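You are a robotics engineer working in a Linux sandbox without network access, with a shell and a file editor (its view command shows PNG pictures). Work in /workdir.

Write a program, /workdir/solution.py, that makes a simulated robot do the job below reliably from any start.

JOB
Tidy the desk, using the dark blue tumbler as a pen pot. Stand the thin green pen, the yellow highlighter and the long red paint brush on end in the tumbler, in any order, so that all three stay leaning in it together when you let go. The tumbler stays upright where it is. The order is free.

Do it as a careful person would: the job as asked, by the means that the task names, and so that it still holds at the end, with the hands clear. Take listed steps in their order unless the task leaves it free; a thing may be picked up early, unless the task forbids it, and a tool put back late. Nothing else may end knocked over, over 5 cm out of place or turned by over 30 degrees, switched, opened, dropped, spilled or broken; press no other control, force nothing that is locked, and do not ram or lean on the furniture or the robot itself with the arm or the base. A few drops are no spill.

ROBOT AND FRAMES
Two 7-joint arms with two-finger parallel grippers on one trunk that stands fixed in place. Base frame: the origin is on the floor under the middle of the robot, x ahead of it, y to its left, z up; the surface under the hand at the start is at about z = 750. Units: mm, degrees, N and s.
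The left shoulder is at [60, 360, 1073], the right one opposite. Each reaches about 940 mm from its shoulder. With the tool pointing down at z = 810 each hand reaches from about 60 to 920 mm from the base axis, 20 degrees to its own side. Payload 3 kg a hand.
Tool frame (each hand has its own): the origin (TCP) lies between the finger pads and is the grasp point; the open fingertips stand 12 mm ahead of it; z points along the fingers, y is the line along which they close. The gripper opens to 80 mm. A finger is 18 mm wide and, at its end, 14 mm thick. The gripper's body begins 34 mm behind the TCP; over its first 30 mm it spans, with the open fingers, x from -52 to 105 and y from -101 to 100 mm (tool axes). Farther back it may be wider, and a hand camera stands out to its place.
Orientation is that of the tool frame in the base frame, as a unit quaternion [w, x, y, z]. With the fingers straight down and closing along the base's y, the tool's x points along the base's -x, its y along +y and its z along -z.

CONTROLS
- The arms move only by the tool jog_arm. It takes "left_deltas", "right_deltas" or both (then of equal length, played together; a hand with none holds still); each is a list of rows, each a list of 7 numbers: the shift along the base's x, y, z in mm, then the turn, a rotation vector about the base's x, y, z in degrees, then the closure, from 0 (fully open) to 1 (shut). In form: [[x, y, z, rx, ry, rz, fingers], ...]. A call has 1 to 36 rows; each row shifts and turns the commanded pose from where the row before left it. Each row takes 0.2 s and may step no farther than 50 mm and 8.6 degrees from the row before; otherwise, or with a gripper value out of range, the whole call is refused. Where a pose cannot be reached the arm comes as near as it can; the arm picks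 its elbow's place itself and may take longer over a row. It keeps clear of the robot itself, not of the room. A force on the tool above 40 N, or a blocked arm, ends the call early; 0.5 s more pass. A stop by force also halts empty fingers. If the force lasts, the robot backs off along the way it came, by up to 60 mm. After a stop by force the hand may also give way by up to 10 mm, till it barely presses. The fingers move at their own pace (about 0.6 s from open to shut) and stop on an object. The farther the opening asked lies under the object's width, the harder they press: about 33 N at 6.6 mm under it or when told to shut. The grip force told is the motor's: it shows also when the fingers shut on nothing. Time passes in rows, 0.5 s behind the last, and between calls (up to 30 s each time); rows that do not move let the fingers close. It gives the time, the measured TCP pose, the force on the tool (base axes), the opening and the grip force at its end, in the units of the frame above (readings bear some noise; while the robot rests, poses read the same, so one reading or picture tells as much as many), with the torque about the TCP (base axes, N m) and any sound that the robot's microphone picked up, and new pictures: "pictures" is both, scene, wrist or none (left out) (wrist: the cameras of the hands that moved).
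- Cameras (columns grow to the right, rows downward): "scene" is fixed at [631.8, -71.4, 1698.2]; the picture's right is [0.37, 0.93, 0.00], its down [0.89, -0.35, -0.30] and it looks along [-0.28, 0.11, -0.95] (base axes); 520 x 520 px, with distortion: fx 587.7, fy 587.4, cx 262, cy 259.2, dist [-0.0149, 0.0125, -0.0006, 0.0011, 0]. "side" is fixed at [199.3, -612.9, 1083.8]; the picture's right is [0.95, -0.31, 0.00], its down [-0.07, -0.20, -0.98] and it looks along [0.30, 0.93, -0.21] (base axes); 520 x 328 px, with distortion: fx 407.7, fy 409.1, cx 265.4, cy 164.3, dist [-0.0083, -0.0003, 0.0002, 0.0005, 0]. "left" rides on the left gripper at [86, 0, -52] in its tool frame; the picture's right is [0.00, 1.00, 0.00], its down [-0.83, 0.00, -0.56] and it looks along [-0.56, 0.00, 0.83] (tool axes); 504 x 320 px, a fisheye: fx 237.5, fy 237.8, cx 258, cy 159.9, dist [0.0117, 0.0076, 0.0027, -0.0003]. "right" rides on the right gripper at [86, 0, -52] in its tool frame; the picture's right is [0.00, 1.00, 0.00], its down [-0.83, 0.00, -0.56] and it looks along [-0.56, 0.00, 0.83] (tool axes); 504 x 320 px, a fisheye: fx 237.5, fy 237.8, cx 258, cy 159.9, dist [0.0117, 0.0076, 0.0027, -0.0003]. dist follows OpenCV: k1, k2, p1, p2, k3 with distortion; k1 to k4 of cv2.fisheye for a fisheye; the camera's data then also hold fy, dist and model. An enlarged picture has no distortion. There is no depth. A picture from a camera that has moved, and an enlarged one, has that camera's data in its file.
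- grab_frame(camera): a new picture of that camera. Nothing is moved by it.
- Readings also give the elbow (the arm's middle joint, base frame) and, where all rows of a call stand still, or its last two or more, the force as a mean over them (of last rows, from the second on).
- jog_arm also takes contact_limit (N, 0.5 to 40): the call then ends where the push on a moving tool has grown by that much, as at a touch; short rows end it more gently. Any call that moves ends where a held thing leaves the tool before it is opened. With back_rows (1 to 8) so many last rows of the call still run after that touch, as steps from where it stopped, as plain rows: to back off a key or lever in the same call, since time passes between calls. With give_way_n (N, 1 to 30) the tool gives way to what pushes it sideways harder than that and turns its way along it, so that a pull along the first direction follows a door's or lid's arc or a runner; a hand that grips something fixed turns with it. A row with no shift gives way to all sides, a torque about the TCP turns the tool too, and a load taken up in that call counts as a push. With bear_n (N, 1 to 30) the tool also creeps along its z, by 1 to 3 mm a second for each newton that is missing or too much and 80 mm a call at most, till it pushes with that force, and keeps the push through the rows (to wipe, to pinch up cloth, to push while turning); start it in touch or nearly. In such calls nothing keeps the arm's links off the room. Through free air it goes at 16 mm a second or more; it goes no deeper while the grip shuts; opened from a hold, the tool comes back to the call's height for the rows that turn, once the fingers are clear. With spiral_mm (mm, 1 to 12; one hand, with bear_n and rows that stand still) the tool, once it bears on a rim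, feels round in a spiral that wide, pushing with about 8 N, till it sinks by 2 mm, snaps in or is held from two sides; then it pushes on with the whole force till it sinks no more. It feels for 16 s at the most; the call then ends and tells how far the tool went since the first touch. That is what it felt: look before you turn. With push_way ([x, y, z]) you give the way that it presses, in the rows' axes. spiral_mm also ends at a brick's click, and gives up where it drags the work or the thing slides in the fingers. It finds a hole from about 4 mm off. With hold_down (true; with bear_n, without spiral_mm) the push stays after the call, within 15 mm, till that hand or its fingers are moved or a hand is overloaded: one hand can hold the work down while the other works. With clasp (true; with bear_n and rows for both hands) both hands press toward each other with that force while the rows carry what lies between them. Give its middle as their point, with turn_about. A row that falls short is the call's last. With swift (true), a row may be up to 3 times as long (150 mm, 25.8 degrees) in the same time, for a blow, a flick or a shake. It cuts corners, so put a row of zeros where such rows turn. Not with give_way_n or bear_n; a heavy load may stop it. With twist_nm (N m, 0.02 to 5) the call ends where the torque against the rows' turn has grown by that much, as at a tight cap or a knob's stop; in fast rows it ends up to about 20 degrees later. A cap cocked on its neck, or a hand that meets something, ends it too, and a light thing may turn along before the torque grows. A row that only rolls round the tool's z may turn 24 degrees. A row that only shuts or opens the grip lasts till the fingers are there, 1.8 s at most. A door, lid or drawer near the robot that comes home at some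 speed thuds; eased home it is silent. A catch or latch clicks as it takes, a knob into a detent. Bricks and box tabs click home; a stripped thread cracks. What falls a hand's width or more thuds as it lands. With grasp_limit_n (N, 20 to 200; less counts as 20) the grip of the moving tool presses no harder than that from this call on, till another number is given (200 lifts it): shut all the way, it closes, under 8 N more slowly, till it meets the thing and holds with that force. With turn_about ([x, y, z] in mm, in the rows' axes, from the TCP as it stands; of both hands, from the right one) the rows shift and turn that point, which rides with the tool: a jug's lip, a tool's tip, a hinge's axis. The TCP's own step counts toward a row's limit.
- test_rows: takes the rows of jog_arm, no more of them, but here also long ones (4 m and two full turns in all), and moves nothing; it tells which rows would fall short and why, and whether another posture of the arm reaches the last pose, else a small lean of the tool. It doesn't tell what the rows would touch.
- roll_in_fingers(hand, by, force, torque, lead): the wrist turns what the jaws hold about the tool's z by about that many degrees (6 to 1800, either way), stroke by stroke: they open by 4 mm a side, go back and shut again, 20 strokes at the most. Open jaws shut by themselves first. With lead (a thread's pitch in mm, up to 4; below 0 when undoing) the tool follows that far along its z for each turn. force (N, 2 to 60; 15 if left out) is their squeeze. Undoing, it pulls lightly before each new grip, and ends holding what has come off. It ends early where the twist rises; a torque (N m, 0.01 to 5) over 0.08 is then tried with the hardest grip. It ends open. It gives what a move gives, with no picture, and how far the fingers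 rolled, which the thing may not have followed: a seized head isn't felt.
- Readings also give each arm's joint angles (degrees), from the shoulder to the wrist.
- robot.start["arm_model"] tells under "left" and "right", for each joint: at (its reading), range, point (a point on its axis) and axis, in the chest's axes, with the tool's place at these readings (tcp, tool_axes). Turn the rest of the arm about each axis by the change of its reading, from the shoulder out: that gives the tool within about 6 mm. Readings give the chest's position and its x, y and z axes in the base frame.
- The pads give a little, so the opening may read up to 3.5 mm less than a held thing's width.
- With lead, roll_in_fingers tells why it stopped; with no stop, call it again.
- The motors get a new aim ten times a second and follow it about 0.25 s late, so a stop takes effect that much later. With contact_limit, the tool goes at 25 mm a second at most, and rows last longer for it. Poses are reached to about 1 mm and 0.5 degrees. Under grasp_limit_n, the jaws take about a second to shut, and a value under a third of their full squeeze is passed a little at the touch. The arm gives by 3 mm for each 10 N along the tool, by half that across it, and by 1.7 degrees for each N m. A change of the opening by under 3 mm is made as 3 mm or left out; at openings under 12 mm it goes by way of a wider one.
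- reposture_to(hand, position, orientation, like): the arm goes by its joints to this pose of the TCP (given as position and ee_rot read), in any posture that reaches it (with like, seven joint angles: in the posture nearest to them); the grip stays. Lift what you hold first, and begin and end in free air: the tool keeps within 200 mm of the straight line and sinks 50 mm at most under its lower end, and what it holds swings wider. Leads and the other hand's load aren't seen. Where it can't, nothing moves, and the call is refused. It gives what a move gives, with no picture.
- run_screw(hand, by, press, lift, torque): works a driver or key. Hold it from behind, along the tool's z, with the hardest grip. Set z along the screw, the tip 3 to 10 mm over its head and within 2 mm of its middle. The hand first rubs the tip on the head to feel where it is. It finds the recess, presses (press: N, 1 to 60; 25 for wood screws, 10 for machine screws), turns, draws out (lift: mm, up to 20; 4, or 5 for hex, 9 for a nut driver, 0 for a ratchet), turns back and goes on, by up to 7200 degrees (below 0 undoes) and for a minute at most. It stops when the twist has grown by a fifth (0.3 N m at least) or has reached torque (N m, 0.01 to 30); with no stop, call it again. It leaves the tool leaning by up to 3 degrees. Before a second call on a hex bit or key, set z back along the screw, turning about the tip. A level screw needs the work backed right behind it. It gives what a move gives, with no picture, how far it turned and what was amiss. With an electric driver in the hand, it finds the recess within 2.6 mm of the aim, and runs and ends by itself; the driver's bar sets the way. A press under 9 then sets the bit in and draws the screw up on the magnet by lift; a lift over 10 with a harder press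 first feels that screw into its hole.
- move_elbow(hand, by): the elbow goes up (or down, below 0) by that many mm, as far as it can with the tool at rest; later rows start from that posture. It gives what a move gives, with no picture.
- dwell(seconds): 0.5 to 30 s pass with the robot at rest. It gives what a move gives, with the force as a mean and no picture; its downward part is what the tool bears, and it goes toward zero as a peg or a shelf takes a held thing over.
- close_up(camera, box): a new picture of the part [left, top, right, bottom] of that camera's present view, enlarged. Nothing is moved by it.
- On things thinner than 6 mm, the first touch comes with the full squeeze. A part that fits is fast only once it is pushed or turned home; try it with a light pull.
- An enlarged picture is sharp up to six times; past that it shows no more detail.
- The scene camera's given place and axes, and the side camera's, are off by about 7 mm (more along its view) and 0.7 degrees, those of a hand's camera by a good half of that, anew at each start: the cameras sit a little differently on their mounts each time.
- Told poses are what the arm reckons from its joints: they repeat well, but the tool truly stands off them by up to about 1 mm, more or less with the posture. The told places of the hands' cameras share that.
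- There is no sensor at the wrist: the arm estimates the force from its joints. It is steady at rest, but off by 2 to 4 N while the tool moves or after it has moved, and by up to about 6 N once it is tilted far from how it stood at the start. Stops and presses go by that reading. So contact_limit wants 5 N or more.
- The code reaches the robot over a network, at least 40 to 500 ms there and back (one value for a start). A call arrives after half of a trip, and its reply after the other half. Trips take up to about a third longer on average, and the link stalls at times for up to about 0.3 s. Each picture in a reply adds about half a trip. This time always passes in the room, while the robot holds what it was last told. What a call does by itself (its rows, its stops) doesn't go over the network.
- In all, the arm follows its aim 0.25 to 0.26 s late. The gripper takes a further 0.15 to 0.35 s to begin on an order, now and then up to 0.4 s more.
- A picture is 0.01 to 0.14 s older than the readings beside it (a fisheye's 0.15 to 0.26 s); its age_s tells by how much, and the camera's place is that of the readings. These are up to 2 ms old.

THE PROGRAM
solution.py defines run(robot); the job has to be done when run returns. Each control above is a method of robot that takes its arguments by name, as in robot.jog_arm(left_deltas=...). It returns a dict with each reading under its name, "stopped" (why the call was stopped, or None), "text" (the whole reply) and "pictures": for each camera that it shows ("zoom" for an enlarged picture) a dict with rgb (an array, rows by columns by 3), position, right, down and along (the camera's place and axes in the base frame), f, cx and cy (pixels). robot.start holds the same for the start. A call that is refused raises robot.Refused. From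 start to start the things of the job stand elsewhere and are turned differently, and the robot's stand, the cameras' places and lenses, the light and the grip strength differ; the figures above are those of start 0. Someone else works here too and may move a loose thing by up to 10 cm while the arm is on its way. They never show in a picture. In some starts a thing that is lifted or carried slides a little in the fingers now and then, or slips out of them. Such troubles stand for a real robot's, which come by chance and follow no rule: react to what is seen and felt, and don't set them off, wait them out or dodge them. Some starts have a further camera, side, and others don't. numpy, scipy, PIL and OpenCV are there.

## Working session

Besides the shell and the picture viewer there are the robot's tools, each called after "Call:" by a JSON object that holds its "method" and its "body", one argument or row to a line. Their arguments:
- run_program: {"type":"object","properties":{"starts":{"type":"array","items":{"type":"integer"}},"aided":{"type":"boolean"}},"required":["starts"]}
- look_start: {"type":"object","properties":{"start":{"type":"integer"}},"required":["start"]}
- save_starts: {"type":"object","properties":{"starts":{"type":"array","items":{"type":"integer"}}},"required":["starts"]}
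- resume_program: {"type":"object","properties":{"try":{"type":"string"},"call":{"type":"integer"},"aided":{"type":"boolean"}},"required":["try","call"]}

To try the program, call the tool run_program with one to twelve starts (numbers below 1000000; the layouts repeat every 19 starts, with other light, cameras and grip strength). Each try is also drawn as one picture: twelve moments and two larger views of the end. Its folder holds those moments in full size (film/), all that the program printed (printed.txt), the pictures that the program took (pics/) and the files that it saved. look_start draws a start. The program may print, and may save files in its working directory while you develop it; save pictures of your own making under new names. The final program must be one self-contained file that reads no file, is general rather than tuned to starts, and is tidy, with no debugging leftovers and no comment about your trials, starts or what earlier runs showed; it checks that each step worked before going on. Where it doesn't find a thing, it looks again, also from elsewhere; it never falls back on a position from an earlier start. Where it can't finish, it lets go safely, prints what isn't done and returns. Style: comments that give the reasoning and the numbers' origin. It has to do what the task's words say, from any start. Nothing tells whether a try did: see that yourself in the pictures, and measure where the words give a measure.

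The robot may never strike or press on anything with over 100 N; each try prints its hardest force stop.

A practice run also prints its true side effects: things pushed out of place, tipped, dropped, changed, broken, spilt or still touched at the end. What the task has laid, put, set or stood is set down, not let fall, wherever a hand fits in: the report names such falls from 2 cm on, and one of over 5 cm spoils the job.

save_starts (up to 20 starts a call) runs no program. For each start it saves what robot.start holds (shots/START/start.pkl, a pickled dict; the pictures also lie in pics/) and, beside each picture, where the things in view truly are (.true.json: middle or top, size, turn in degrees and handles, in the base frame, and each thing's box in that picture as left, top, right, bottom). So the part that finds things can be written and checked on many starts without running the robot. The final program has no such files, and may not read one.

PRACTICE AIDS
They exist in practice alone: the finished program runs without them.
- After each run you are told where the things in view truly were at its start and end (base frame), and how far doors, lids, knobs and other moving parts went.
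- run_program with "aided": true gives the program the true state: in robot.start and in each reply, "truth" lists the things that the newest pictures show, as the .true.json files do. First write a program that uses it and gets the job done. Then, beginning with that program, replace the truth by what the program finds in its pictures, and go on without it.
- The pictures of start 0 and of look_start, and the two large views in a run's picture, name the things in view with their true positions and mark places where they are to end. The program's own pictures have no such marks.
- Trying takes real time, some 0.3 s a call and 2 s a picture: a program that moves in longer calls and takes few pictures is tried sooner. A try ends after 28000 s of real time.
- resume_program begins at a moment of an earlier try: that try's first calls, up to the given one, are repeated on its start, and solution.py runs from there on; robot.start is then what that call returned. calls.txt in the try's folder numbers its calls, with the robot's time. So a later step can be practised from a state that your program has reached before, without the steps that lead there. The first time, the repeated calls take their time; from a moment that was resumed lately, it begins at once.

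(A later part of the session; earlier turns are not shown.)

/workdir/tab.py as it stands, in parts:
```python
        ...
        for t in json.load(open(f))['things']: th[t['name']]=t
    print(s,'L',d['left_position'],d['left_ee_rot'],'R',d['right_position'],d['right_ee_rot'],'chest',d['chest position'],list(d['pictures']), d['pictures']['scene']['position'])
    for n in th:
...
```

View /workdir/m_scene.png

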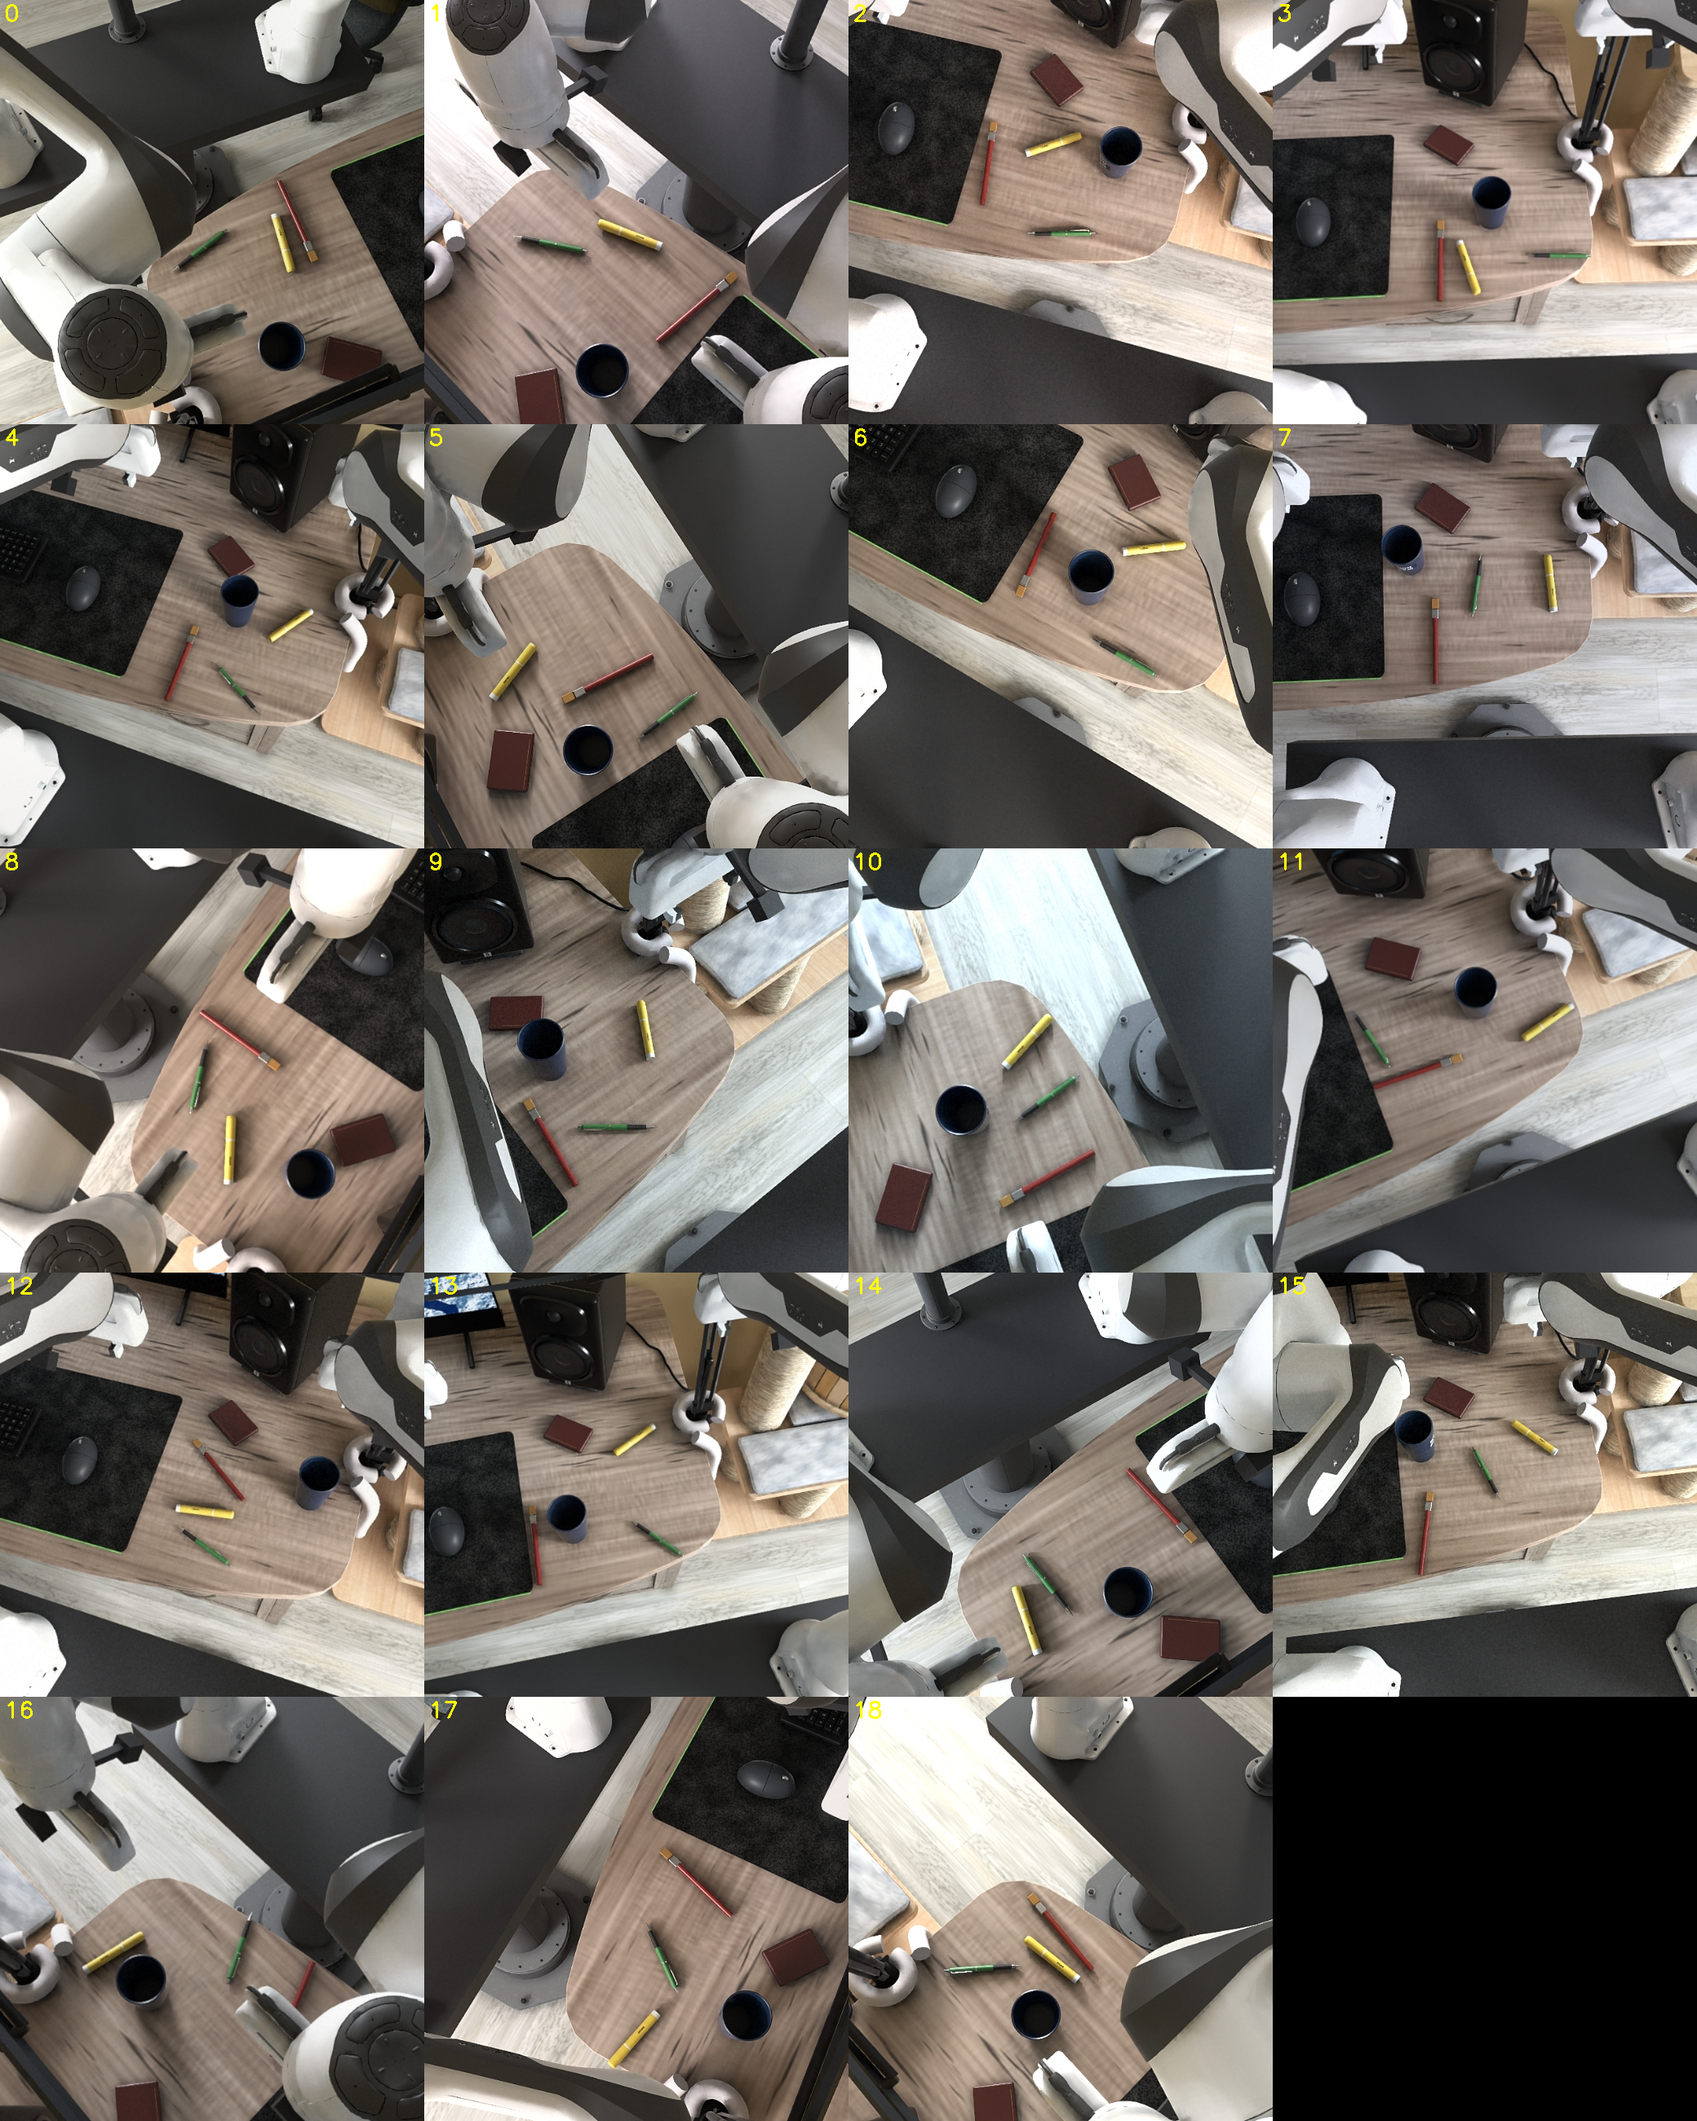

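View /workdir/m_right.png

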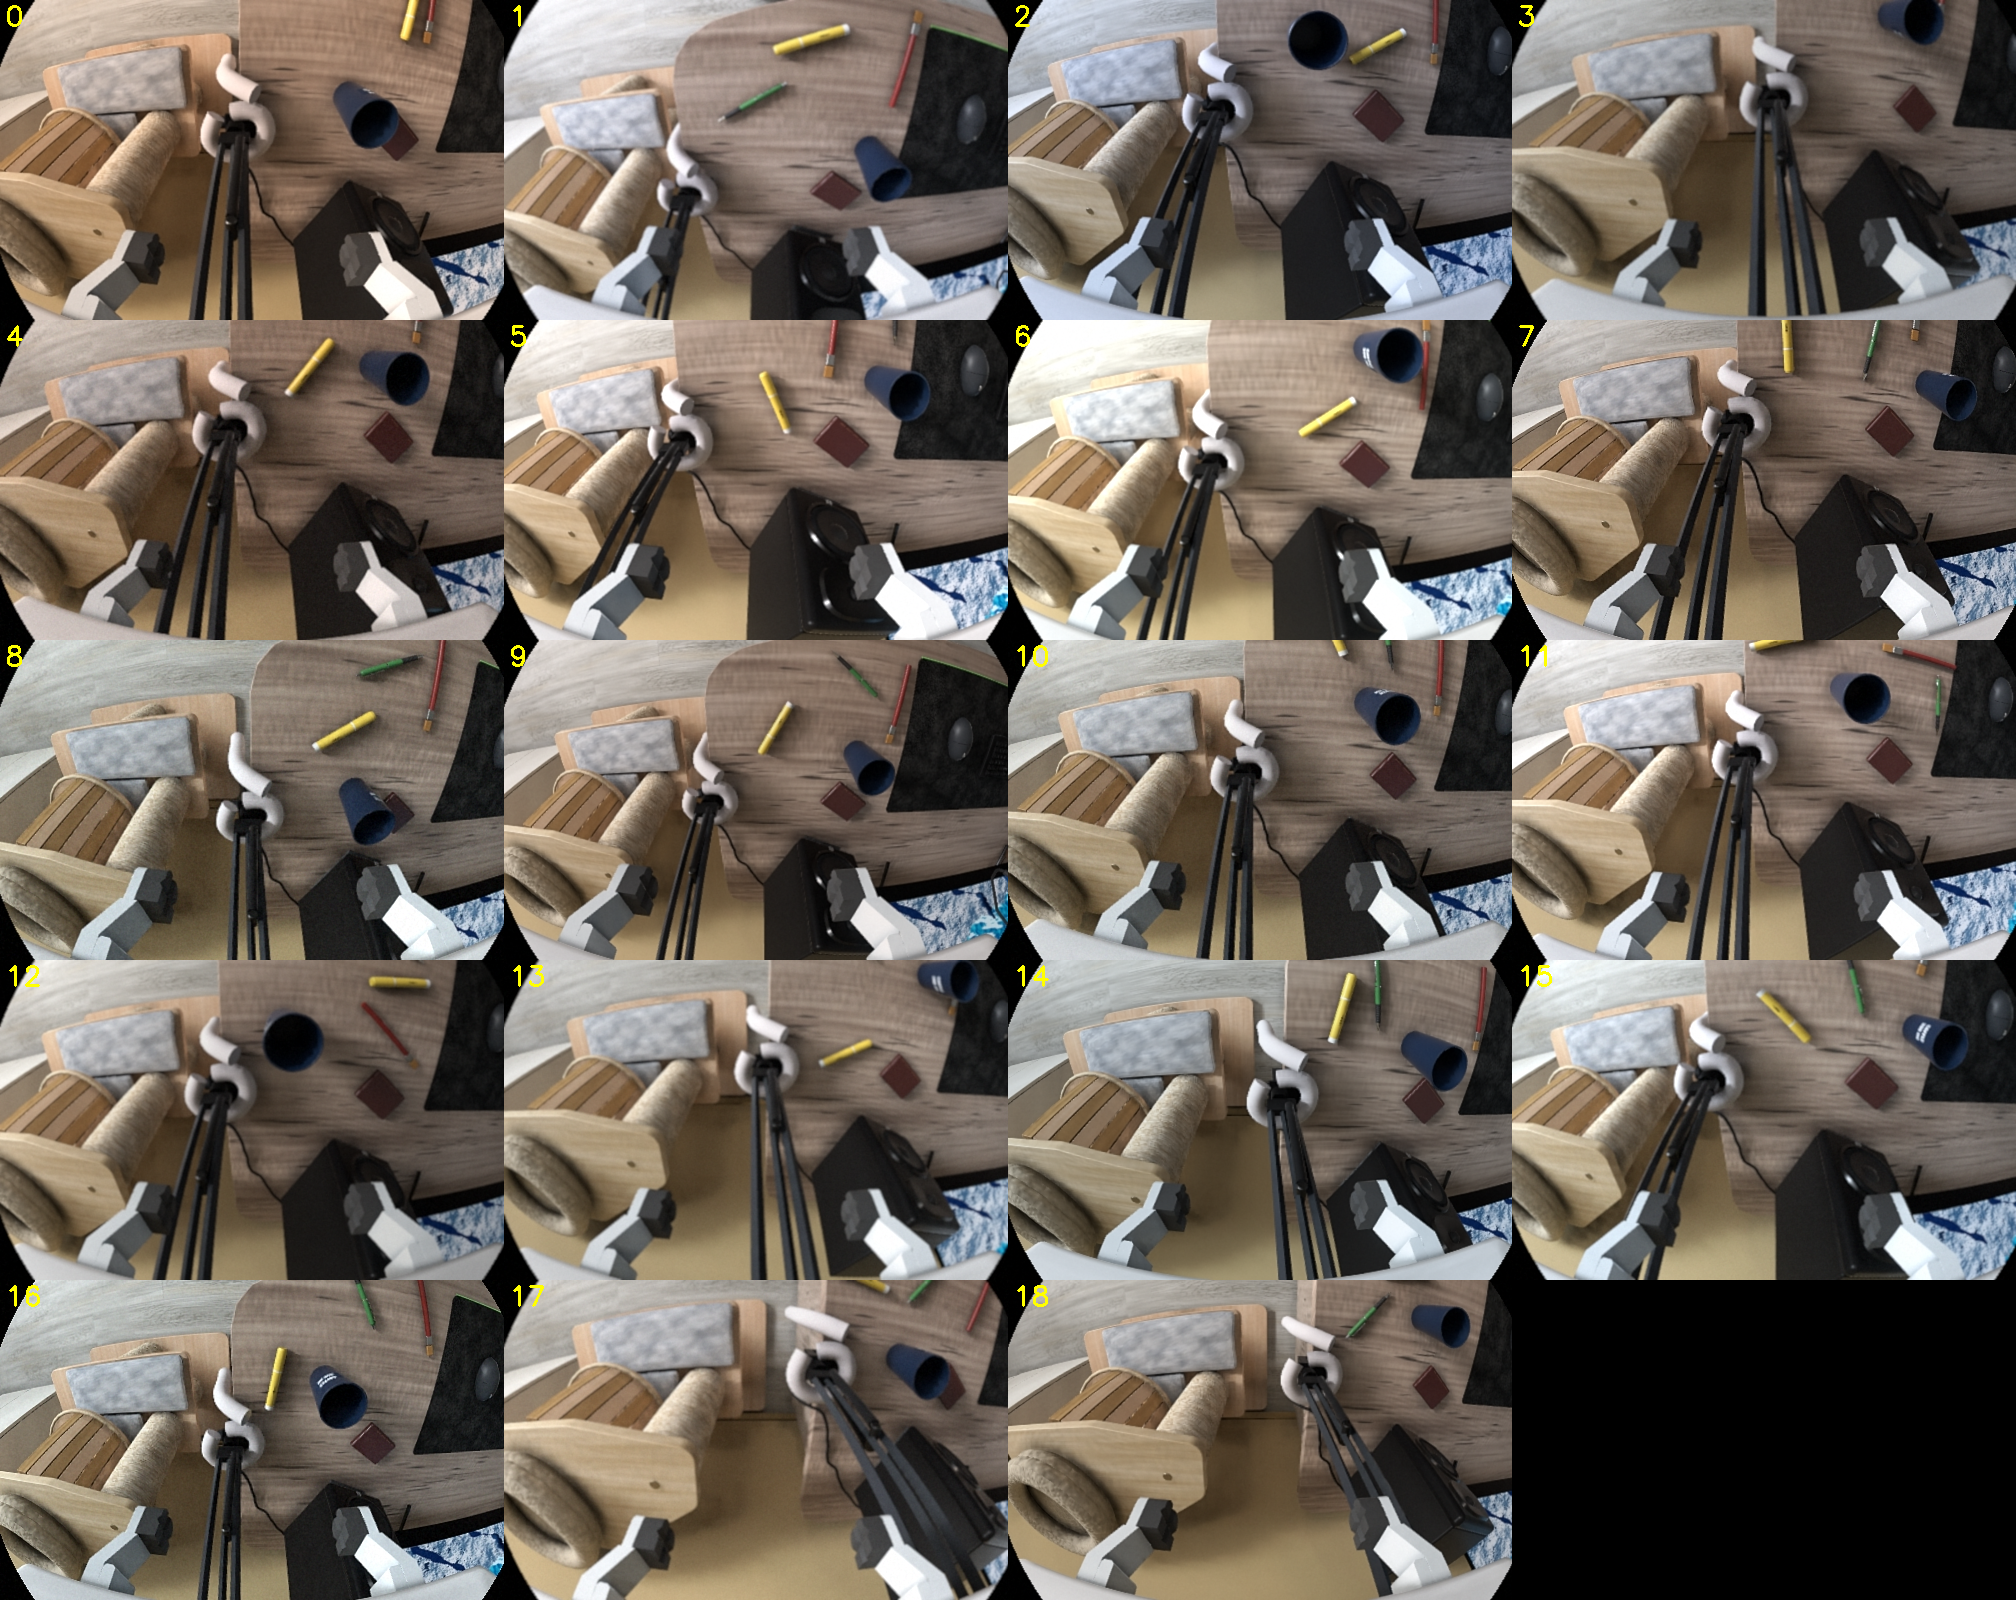

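```bash
cd /workdir; python3 - <<'E'
import pickle, numpy as np, cv2
ims=[]
for s in range(12):
    d=pickle.load(open(f'/workdir/shots/{s}/start.pkl','rb'))
    p=d['pictures']['side']
    print(s,p['position'],p['rgb'].shape,p['f'], d['pictures']['scene']['f'],d['pictures']['left']['f'],d['pictures']['right']['f'])
    im=p['rgb'][:,:,::-1].copy()
    cv2.putText(im,str(s),(5,25),0,0.9,(0,255,255),2)
    ims.append(im)
H=max(i.shape[0] for i in ims);W=max(i.shape[1] for i in ims)
ims=[np.pad(i,((0,H-i.shape[0]),(0,W-i.shape[1]),(0,0))) for i in ims]
cv2.imwrite(f'/workdir/m_side.png',np.vstack([np.hstack(ims[i:i+3]) for i in range(0,12,3)]))
E
```

```text
0 [ 199.3 -612.9 1083.8] (328, 520, 3) 407.7 587.7 237.5 237.5
1 [1001.9 -339.9 1113.8] (328, 520, 3) 385.0 688.5 237.5 237.5
2 [ 299.  -581.6 1276.8] (328, 520, 3) 428.0 616.3 237.5 237.5
3 [ 285.2 -755.6 1232.7] (328, 520, 3) 387.0 577.2 237.5 237.5
4 [  338.7 -1040.5  1320.8] (328, 520, 3) 442.0 576.9 237.5 237.5
5 [  316.  -1011.9  1228.1] (328, 520, 3) 442.0 688.5 237.5 237.5
6 [ 416.3  830.6 1210.5] (328, 520, 3) 442.0 659.8 237.5 237.5
7 [ 602.7 -617.  1112.5] (328, 520, 3) 404.4 584.8 237.5 237.5
8 [ 257.   629.8 1261.3] (328, 520, 3) 380.7 650.2 237.5 237.5
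9 [ 183.1 -629.8 1172.4] (328, 520, 3) 404.0 688.5 237.5 237.5
10 [  76.   729.1 1216.3] (328, 520, 3) 412.6 688.5 237.5 237.5
11 [ 347.3  803.5 1099.4] (328, 520, 3) 385.6 615.9 237.5 237.5
```

View /workdir/m_side.png

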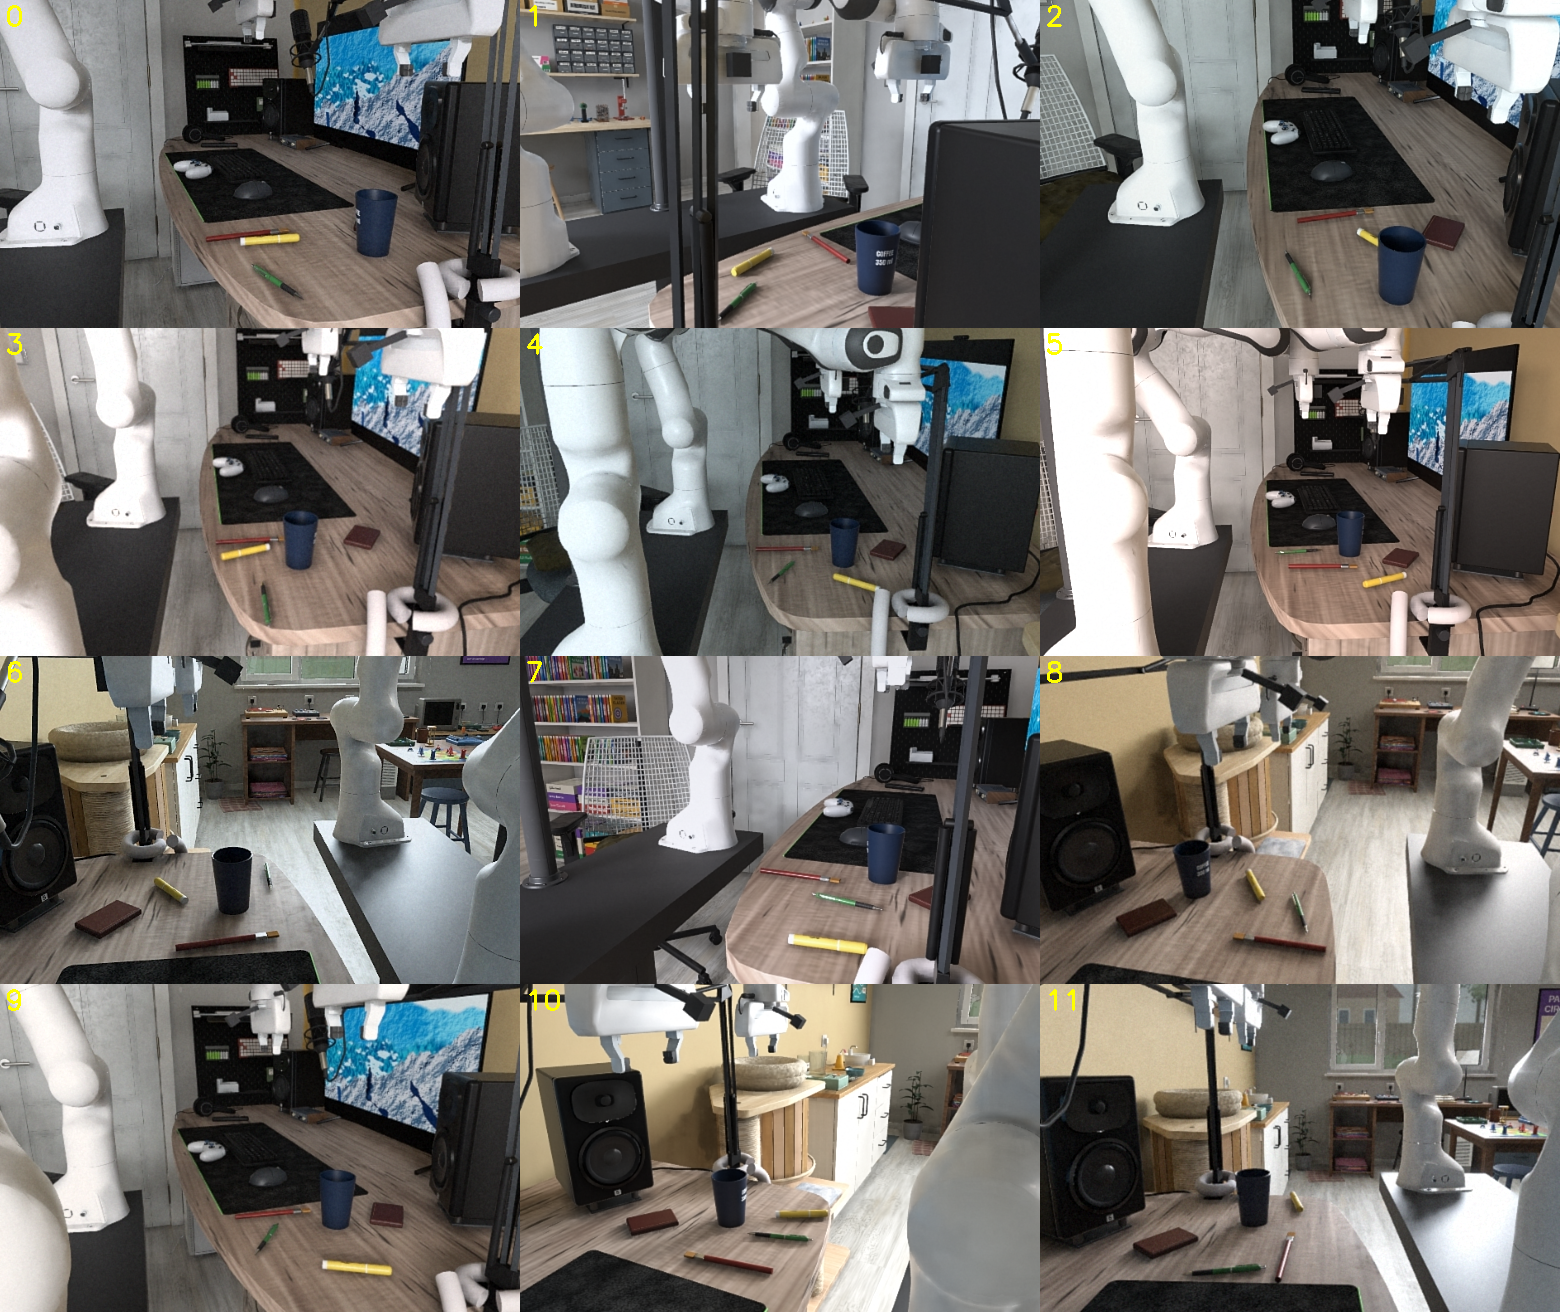

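```bash
mkdir -p /workdir/dev; cd /workdir; cat > dev/base.py <<'E'
import numpy as np, cv2, pickle, time
from scipy.spatial.transform import Rotation as Rot
def quat2R(q): return Rot.from_quat([q[1],q[2],q[3],q[0]]).as_matrix()
def R2quat(R):
    q=Rot.from_matrix(R).as_quat(); return [float(q[3]),float(q[0]),float(q[1]),float(q[2])]
def rot(axis,deg): return Rot.from_rotvec(np.radians(deg)*np.array(axis,float)/np.linalg.norm(axis)).as_matrix()
DOWN=np.diag([-1.,1,-1])
class X:
    def __init__(s,robot):
        s.r=robot; s.last=dict(robot.start); s.grip={'left':0,'right':0}; s.log=[]; s.keep('start',robot.start)
    def keep(s,tag,rep,extra=None):
        s.last.update(rep); s.log.append((tag,rep,extra,{k:v for k,v in s.last.items() if k not in('pictures','text','arm_model','truth')})); return rep
    def pose(s,h): return np.array(s.last[h+'_position'],float),quat2R(s.last[h+'_ee_rot'])
    def rows(s,h,p,R,step=35,turn=7,p0=None,R0=None):
        if p0 is None: p0,R0=s.pose(h)
        d=np.array(p,float)-p0; rv=np.degrees(Rot.from_matrix(R@R0.T).as_rotvec())
        n=int(max(1,np.ceil(np.linalg.norm(d)/step),np.ceil(np.linalg.norm(rv)/turn)))
        return [[*map(float,d/n),*map(float,rv/n),s.grip[h]]]*n
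    def go(s,h,p,R=None,step=35,turn=7,**kw):
        if R is None: R=s.pose(h)[1]
        rows=s.rows(h,p,R,step,turn)
        for i in range(0,len(rows),36):
            rep=s.keep('jog',s.r.jog_arm(**{h+'_deltas':rows[i:i+36]},**kw),(h,rows[i:i+36]))
            if rep['stopped']: print('STOP',rep['stopped']); break
        p1,R1=s.pose(h)
        print(h,'t',rep['time_s'],'at',p1,'err',np.round(p1-p,1),round(np.degrees(Rot.from_matrix(R@R1.T).magnitude()),2),'q',rep.get(h+'_joint angles'),'F',rep.get(h+'_force'),'open',rep.get(h+'_opening'))
        return rep
    def jaws(s,h,mm,**kw):
        s.grip[h]=1-mm/80
        rep=s.keep('jaws',s.r.jog_arm(**{h+'_deltas':[[0,0,0,0,0,0,s.grip[h]]]*2},**kw))
        print(h,'jaws',rep[h+'_opening'],rep[h+'_grip_force'],rep[h+'_force'],rep['stopped'])
        return rep
    def shot(s,cam): return s.keep('shot',s.r.grab_frame(camera=cam),cam)
    def zoom(s,cam,box): return s.keep('zoom',s.r.close_up(camera=cam,box=box),(cam,box))
    def save(s): pickle.dump(s.log,open('log.pkl','wb'))
E
cat > dev/e1.py <<'E'
def run(robot):
    x=X(robot)
    p,R=x.pose('right')
    rep=x.go('right',[400,p[1],p[2]],DOWN); print(rep['text']); print(list(rep))
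    x.go('right',[336,-60,1048],DOWN)
    p,R=x.pose('left')
    x.go('left',[380,340,1100],DOWN)
    rep=x.shot('right'); print(rep['text']); print(list(rep))
    rep=x.zoom('right',[126,40,378,200]); print(rep['text']); print({k:(v if k!='rgb' else v.shape) for k,v in rep['pictures']['zoom'].items()})
    rep=x.zoom('right',[170,20,370,220]); print({k:(v if k!='rgb' else v.shape) for k,v in rep['pictures']['zoom'].items()})
    rep=robot.test_rows(right_deltas=[[100,0,-100,0,0,0,0],[0,0,0,0,0,90,0],[0,0,0,0,0,90,0],[0,0,0,0,0,60,0]]); print(rep)
    rep=robot.test_rows(right_deltas=[[100,0,-100,0,0,0,0],[0,0,0,0,0,-90,0],[0,0,0,0,0,-90,0],[0,0,0,0,0,-60,0]]); print(rep)
    rep=robot.test_rows(left_deltas=[[100,0,-100,0,0,0,0],[0,0,0,0,0,90,0],[0,0,0,0,0,90,0],[0,0,0,0,0,60,0]]); print(rep)
    rep=robot.test_rows(left_deltas=[[100,0,-100,0,0,0,0],[0,0,0,0,0,-90,0],[0,0,0,0,0,-90,0],[0,0,0,0,0,-60,0]]); print(rep)
    # left camera looks at the right hand from the side
    x.go('right',[420,-60,950],DOWN)
    Rl=rot([0,0,1],-90)@rot([0,1,0],-50)@DOWN
    x.go('left',[420,250,1020],Rl)
    x.shot('left'); x.zoom('left',[170,40,350,240]); x.shot('side')
    x.go('right',[420,-60,950],rot([0,0,1],-90)@DOWN)
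    x.shot('left'); x.zoom('left',[150,40,370,240])
    x.jaws('right',20)
    x.zoom('left',[215,140,305,230])
    x.save()
E
cat dev/base.py dev/e1.py > solution.py
```

```text
(no output)
```

Call:
{"method": "run_program", "body": {
  "starts": [0],
  "aided": true
}}

```text
start 0: the program ran to its end; ended at 20 s after 20 calls; force stops 0; side effects: none; picture: runs/002_start0/film.png
truly, at the start (base frame, mm): pen middle [409.0, -28.0, 755.0], turned -72.0 degrees; travel tumbler middle [638.0, 39.0, 808.0], turned -101.0 degrees; highlighter middle [455.0, 135.0, 758.0], turned -7.0 degrees; paint brush middle [422.0, 180.0, 756.0], turned 0.0 degrees; lower boom arm middle [700.0, -156.0, 1029.0], turned to -0.0 degrees (shut -25.0, open 20.0); microphone middle [700.0, 547.0, 1174.0], turned to -0.0 degrees (shut -35.0, open 35.0); boom swivel middle [700.0, -165.0, 806.0], turned to -0.0 degrees (shut -20.0, open 75.0); upper boom arm middle [698.0, 132.0, 1251.0], turned to -0.0 degrees (shut -20.0, open 45.0); knotted sock middle [699.0, -161.0, 780.0]; knotted sock middle [613.0, -177.0, 696.0]; mouse wheel middle [545.0, 466.0, 784.0], turned to 0.0 degrees (shut 0.0, open 360.0); computer mouse middle [515.0, 462.0, 773.0], turned -82.0 degrees; studio speaker middle [938.0, 95.0, 930.0], turned -115.0 degrees
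truly, at the end (base frame, mm): pen middle [409.0, -28.0, 755.0], turned -72.0 degrees; travel tumbler middle [638.0, 39.0, 808.0], turned -101.0 degrees; highlighter middle [455.0, 135.0, 758.0], turned -7.0 degrees; paint brush middle [422.0, 180.0, 756.0], turned 0.0 degrees; lower boom arm middle [700.0, -156.0, 1029.0], turned to -0.0 degrees (shut -25.0, open 20.0); boom swivel middle [700.0, -165.0, 806.0], turned to -0.0 degrees (shut -20.0, open 75.0); knotted sock middle [613.0, -177.0, 696.0]; computer mouse middle [515.0, 462.0, 773.0], turned -82.0 degrees; knotted sock middle [699.0, -161.0, 780.0]; upper boom arm middle [698.0, 132.0, 1251.0], turned to -0.0 degrees (shut -20.0, open 45.0); leather wallet middle [713.0, 163.0, 757.0]; microphone middle [700.0, 547.0, 1174.0], turned to -0.0 degrees (shut -35.0, open 35.0)
truly, parts that move: lower boom arm turns from -25 (shut) to 20 (open) degrees: -0 at the start, -0 to -0 on the way, -0 at the end; microphone turns from -35 (shut) to 35 (open) degrees: -0 at the start, -0 to -0 on the way, -0 at the end; boom swivel turns from -20 (shut) to 75 (open) degrees: -0 at the start, -0 to -0 on the way, -0 at the end; upper boom arm turns from -20 (shut) to 45 (open) degrees: -0 at the start, -0 to -0 on the way, -0 at the end; mouse wheel turns from 0 (shut) to 360 (open) degrees: 0 at the start, 0 to 0 on the way, 0 at the end; black keyboard mute key slides from 0 (shut) to 4 (open) mm: -0 at the start, -0 to -0 on the way, -0 at the end
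, 774.0], 'moves': 'slides', 'axis': [0.0, 0.0, -1.0], 'now': -0.0, 'shut_open': [0.0, 4.0]}, {'name': 'boom swivel', 'centre': [700.0, -165.0, 806.0], 'moves': 'turns', 'axis': [0.0, 0.0, 1.0], 'pivot': [700.0, -166.0, 750.0], 'now': -0.0, 'shut_open': [-20.0, 75.0]}], 'pictures': {}}
{'stopped': None, 'text': 'every row is in reach', 'every row is in reach': '', 'truth': [{'name': 'pen', 'centre': [409.0, -28.0, 755.0], 'size': [142.0, 12.0, 10.0], 'yaw': -72.0, 'tilt': 0, 'foot_top_z': [750.0, 760.0]}, {'name': 'travel tumbler', 'centre': [638.0, 39.0, 808.0], 'size': [80.0, 78.0, 115.0], 'yaw': -101.0, 'tilt': 0, 'foot_top_z': [750.0, 865.0]}, {'name': 'highlighter', 'centre': [455.0, 135.0, 758.0], 'size': [122.0, 17.0, 17.0], 'yaw': -7.0, 'tilt': 0, 'foot_top_z': [750.0, 767.0]}, {'name': 'paint brush', 'centre': [422.0, 180.0, 756.0], 'size': [183.0, 16.0, 12.0], 'yaw': 0.0, 'tilt': 0, 'foot_top_z': [750.0, 762.0], 'handles': [[400.0, 180.0, 756.0]]}, {'name': 'computer mouse', 'centre': [515.0, 462.0, 773.0], 'size': [72.0, 115.0, 41.0], 'yaw': -82.0, 'tilt': 0, 'foot_top_z': [753.0, 794.0]}, {'name': 'lower boom arm', 'centre': [700.0, -156.0, 1029.0], 'moves': 'turns', 'axis': [1.0, 0.0, 0.0], 'pivot': [700.0, -166.0, 810.0], 'now': -0.0, 'shut_open': [-25.0, 20.0]}, {'name': 'microphone', 'centre': [700.0, 547.0, 1174.0], 'moves': 'turns', 'axis': [1.0, 0.0, 0.0], 'pivot': [700.0, 390.0, 1230.0], 'now': -0.0, 'shut_open': [-35.0, 35.0]}, {'name': 'upper boom arm', 'centre': [698.0, 132.0, 1251.0], 'handles': [[700.0, 234.0, 1270.0]], 'moves': 'turns', 'axis': [1.0, 0.0, 0.0], 'pivot': [700.0, -141.0, 1255.0], 'now': -0.0, 'shut_open': [-20.0, 45.0]}, {'name': 'black keyboard mute key', 'centre': [500.0, 622.0, 774.0], 'moves': 'slides', 'axis': [0.0, 0.0, -1.0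], 'now': -0.0, 'shut_open': [0.0, 4.0]}, {'name': 'boom swivel', 'centre': [700.0, -165.0, 806.0], 'moves': 'turns', 'axis': [0.0, 0.0, 1.0], 'pivot': [700.0, -166.0, 750.0], 'now': -0.0, 'shut_open': [-20.0, 75.0]}], 'pictures': {}}
right t 8.4 at [419.7 -60.8 950.8] err [-0.3 -0.8  0.8] 0.11 q [22.7, -3.1, 17.1, 141.9, 1.5, 41.2, 38.6] F [-1.5, -1.1, 1.8] open 80.1
left t 12.1 at [ 420.9  249.1 1020.2] err [ 0.9 -0.9  0.2] 0.26 q [55.1, -42.3, -57.4, 159.9, 22.2, 43.7, -101.6] F [-1.5, 2.3, -0.5] open 80.1
right t 16.9 at [419.7 -60.3 949.8] err [-0.3 -0.3 -0.2] 0.49 q [-33.1, -10.4, 73.4, 141.9, 15.6, 41.8, 118.4] F [1.1, -0.5, -0.3] open 80.1
right jaws 19.5 0.1 [1.5, -0.7, -0.9] None
```

```bash
cd /workdir; ls runs/002_start0 runs/002_start0/pics; cut -c1-900 runs/002_start0/printed.txt; cat runs/002_start0/calls.txt | cut -c1-200
```

```text
runs/002_start0:
calls.txt
film
film.png
log.pkl
pics
printed.txt
solution.py

runs/002_start0/pics:
000_left.json
000_left.png
000_right.json
000_right.png
000_scene.json
000_scene.png
000_side.json
000_side.png
005_right.json
005_right.png
006_zoom.json
006_zoom.png
007_zoom.json
007_zoom.png
015_left.json
015_left.png
016_zoom.json
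016_zoom.png
017_side.json
017_side.png
019_left.json
019_left.png
021_zoom.json
021_zoom.png
023_zoom.json
023_zoom.png
right t 1.9 at [ 399.9 -131.3 1099.3] err [-0.1  0.3 -0.5] 0.23 q [23.3, -26.0, 9.7, 140.5, 4.6, 65.0, 30.1] F [-0.4, -0.6, 1.2] open 80.1
time_s: 1.9
left_position: [491.0, 378.7, 1182.2]
left_ee_rot: [0.0, 0.0, 1.0, 0.0]
left_force: [0.2, -0.3, -0.3]
left_ft_torque: [0.04, -0.02, 0.01]
left_opening: 80.1
left_grip_force: 0.1
left_joint angles: [-0.1, -23.4, -1.9, 126.4, -0.8, 76.9, -1.7]
left_elbow: [10.0, 363.0, 1396.1]
right_position: [399.9, -131.3, 1099.3]
right_ee_rot: [0.002, 0.0, 1.0, 0.0]
right_force: [-0.4, -0.6, 1.2]
right_ft_torque: [0.07, 0.18, 0.05]
right_opening: 80.1
right_grip_force: 0.1
right_joint angles: [23.3, -26.0, 9.7, 140.5, 4.6, 65.0, 30.1]
right_elbow: [-4.9, -373.0, 1393.1]
right joints allow a turn about the tool's z of: [140.0, -290.0]
chest position: [0.1, 0.0, 1073.0]
chest axes: [[1.0, -0.0001, -0.0002], [0.0001, 1.0, -0.0001], [0.0002, 0.0001, 1.0]]
['stopped', 'text', 'time_s', 'left_position', 'left_ee_rot', 'left_force', 'left_ft_torque', 'left_opening', 'left_grip_force', 'left_joint angles', 'left_elbow', 'right_position', 'right_ee_rot', 'right_force', 'right_ft_torque', 'right_opening', 'right_grip_force', 'right_joint angles', 'right_elbow', "right joints allow a turn about the tool's z of", 'chest position', 'chest axes', 'truth', 'pictures']
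right t 3.4 at [ 336.4  -60.2 1048.7] err [ 0.4 -0.2  0.7] 0.2 q [28.2, -24.2, 18.4, 145.9, 8.6, 57.4, 40.5] F [0.6, -0.3, 0.0] open 80.1
left t 5.1 at [ 380.2  340.2 1099.4] err [ 0.2  0.2 -0.6] 0.11 q [1.8, -43.4, 1.6, 153.3, 1.1, 70.0, 2.6] F [2.3, 0.2, 1.6] open 80.1
taken
['stopped', 'text', 'taken', 'truth', 'pictures']
1.65 times; it has an f, cx and cy of its own
{'position': array([ 248.4,  -61. , 1099.1]), 'right': array([-4.e-04,  1.e+00, -9.e-04]), 'down': array([8.263e-01, 8.000e-04, 5.632e-01]), 'along': array([ 5.632e-01, -5.000e-04, -8.263e-01]), 'f': 391.7, 'cx': 266.5, 'cy': 335.7, 'age_s': 0.226, 'rgb': (504, 504, 3)}
{'position': array([ 248.4,  -61. , 1099.1]), 'right': array([-3.e-04,  1.e+00, -9.e-04]), 'down': array([8.263e-01, 8.000e-04, 5.632e-01]), 'along': array([ 5.632e-01, -5.000e-04, -8.263e-01]), 'f': 494.8, 'cx': 217.4, 'cy': 361.6, 'age_s': 0.244, 'rgb': (504, 504, 3)}
{'stopped': None, 'text': 'every row is in reach', 'every row is in reach': '', 'truth': [{'name': 'pen', 'centre': [409.0, -28.0, 755.0], 'size': [142.0, 12.0, 10.0], 'yaw': -72.0, 'tilt': 0, 'foot_top_z': [750.0, 760.0]}, {'name': 'travel tumbler', 'centre': [638.0, 39.0, 808.0], 'size': [80.0, 78.0, 115.0], 'yaw': -101.0, 'tilt': 0, 'foot_top_z': [750.0, 865.0]}, {'name': 'highlighter', 'centre': [455.0, 135.0, 758.0], 'size': [122.0, 17.0, 17.0], 'yaw': -7.0, 'tilt': 0, 'foot_top_z': [750.0, 767.0]}, {'name': 'paint brush', 'centre': [422.0, 180.0, 756.0], 'size': [183.0, 16.0, 12.0], 'yaw': 0.0, 'tilt': 0, 'foot_top_z': [750.0, 762.0], 'handles': [[400.0, 180.0, 756.0]]}, {'name': 'computer mouse', 'centre': [515.0, 462.0, 773.0], 'size': [72.0, 115.0, 41.0], 'yaw': -82.0, 'tilt': 0, 'foot_top_z': [753.0, 794.0]}, {'name': 'lower boom arm', 'centre': [700.0, -156.0, 1029.0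], 'moves'
{'stopped': None, 'text': 'right hand would fall short: row 3, 4 (row 3: joint 2, 7 at its end (1 is at the shoulder); short by 1.0 mm and 49.0 degrees; another posture of the arm reaches the last pose)', 'right hand would fall short': 'row 3, 4 (row 3: joint 2, 7 at its end (1 is at the shoulder); short by 1.0 mm and 49.0 degrees; another posture of the arm reaches the last pose)', 'truth': [{'name': 'pen', 'centre': [409.0, -28.0, 755.0], 'size': [142.0, 12.0, 10.0], 'yaw': -72.0, 'tilt': 0, 'foot_top_z': [750.0, 760.0]}, {'name': 'travel tumbler', 'centre': [638.0, 39.0, 808.0], 'size': [80.0, 78.0, 115.0], 'yaw': -101.0, 'tilt': 0, 'foot_top_z': [750.0, 865.0]}, {'name': 'highlighter', 'centre': [455.0, 135.0, 758.0], 'size': [122.0, 17.0, 17.0], 'yaw': -7.0, 'tilt': 0, 'foot_top_z': [750.0, 767.0]}, {'name': 'paint brush', 'centre': [422.0, 180.0, 756.0], 'size': [183.0, 16.0, 12.0]
{'stopped': None, 'text': 'left hand would fall short: row 3, 4 (row 3: joint 2, 7 at its end (1 is at the shoulder); short by 2.0 mm and 9.0 degrees; another posture of the arm reaches the last pose)', 'left hand would fall short': 'row 3, 4 (row 3: joint 2, 7 at its end (1 is at the shoulder); short by 2.0 mm and 9.0 degrees; another posture of the arm reaches the last pose)', 'truth': [{'name': 'pen', 'centre': [409.0, -28.0, 755.0], 'size': [142.0, 12.0, 10.0], 'yaw': -72.0, 'tilt': 0, 'foot_top_z': [750.0, 760.0]}, {'name': 'travel tumbler', 'centre': [638.0, 39.0, 808.0], 'size': [80.0, 78.0, 115.0], 'yaw': -101.0, 'tilt': 0, 'foot_top_z': [750.0, 865.0]}, {'name': 'highlighter', 'centre': [455.0, 135.0, 758.0], 'size': [122.0, 17.0, 17.0], 'yaw': -7.0, 'tilt': 0, 'foot_top_z': [750.0, 767.0]}, {'name': 'paint brush', 'centre': [422.0, 180.0, 756.0], 'size': [183.0, 16.0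, 12.0], 'y
{'stopped': None, 'text': 'every row is in reach', 'every row is in reach': '', 'truth': [{'name': 'pen', 'centre': [409.0, -28.0, 755.0], 'size': [142.0, 12.0, 10.0], 'yaw': -72.0, 'tilt': 0, 'foot_top_z': [750.0, 760.0]}, {'name': 'travel tumbler', 'centre': [638.0, 39.0, 808.0], 'size': [80.0, 78.0, 115.0], 'yaw': -101.0, 'tilt': 0, 'foot_top_z': [750.0, 865.0]}, {'name': 'highlighter', 'centre': [455.0, 135.0, 758.0], 'size': [122.0, 17.0, 17.0], 'yaw': -7.0, 'tilt': 0, 'foot_top_z': [750.0, 767.0]}, {'name': 'paint brush', 'centre': [422.0, 180.0, 756.0], 'size': [183.0, 16.0, 12.0], 'yaw': 0.0, 'tilt': 0, 'foot_top_z': [750.0, 762.0], 'handles': [[400.0, 180.0, 756.0]]}, {'name': 'computer mouse', 'centre': [515.0, 462.0, 773.0], 'size': [72.0, 115.0, 41.0], 'yaw': -82.0, 'tilt': 0, 'foot_top_z': [753.0, 794.0]}, {'name': 'lower boom arm', 'centre': [700.0, -156.0, 1029.0], 'moves'
right t 8.4 at [419.7 -60.8 950.8] err [-0.3 -0.8  0.8] 0.11 q [22.7, -3.1, 17.1, 141.9, 1.5, 41.2, 38.6] F [-1.5, -1.1, 1.8] open 80.1
left t 12.1 at [ 420.9  249.1 1020.2] err [ 0.9 -0.9  0.2] 0.26 q [55.1, -42.3, -57.4, 159.9, 22.2, 43.7, -101.6] F [-1.5, 2.3, -0.5] open 80.1
right t 16.9 at [419.7 -60.3 949.8] err [-0.3 -0.3 -0.2] 0.49 q [-33.1, -10.4, 73.4, 141.9, 15.6, 41.8, 118.4] F [1.1, -0.5, -0.3] open 80.1
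right jaws 19.5 0.1 [1.5, -0.7, -0.9] None
1 1.9 s jog_arm
2 3.4 s jog_arm
3 5.1 s jog_arm
4 5.2 s grab_frame
5 5.5 s close_up
6 5.8 s close_up
7 6.1 s test_rows
8 6.3 s test_rows
9 6.5 s test_rows
10 6.9 s test_rows
11 8.4 s jog_arm
12 12.1 s jog_arm
13 12.3 s grab_frame
14 12.6 s close_up
15 12.9 s grab_frame
16 16.9 s jog_arm
17 17.1 s grab_frame
18 17.4 s close_up
19 19.2 s jog_arm
20 19.4 s close_up
```

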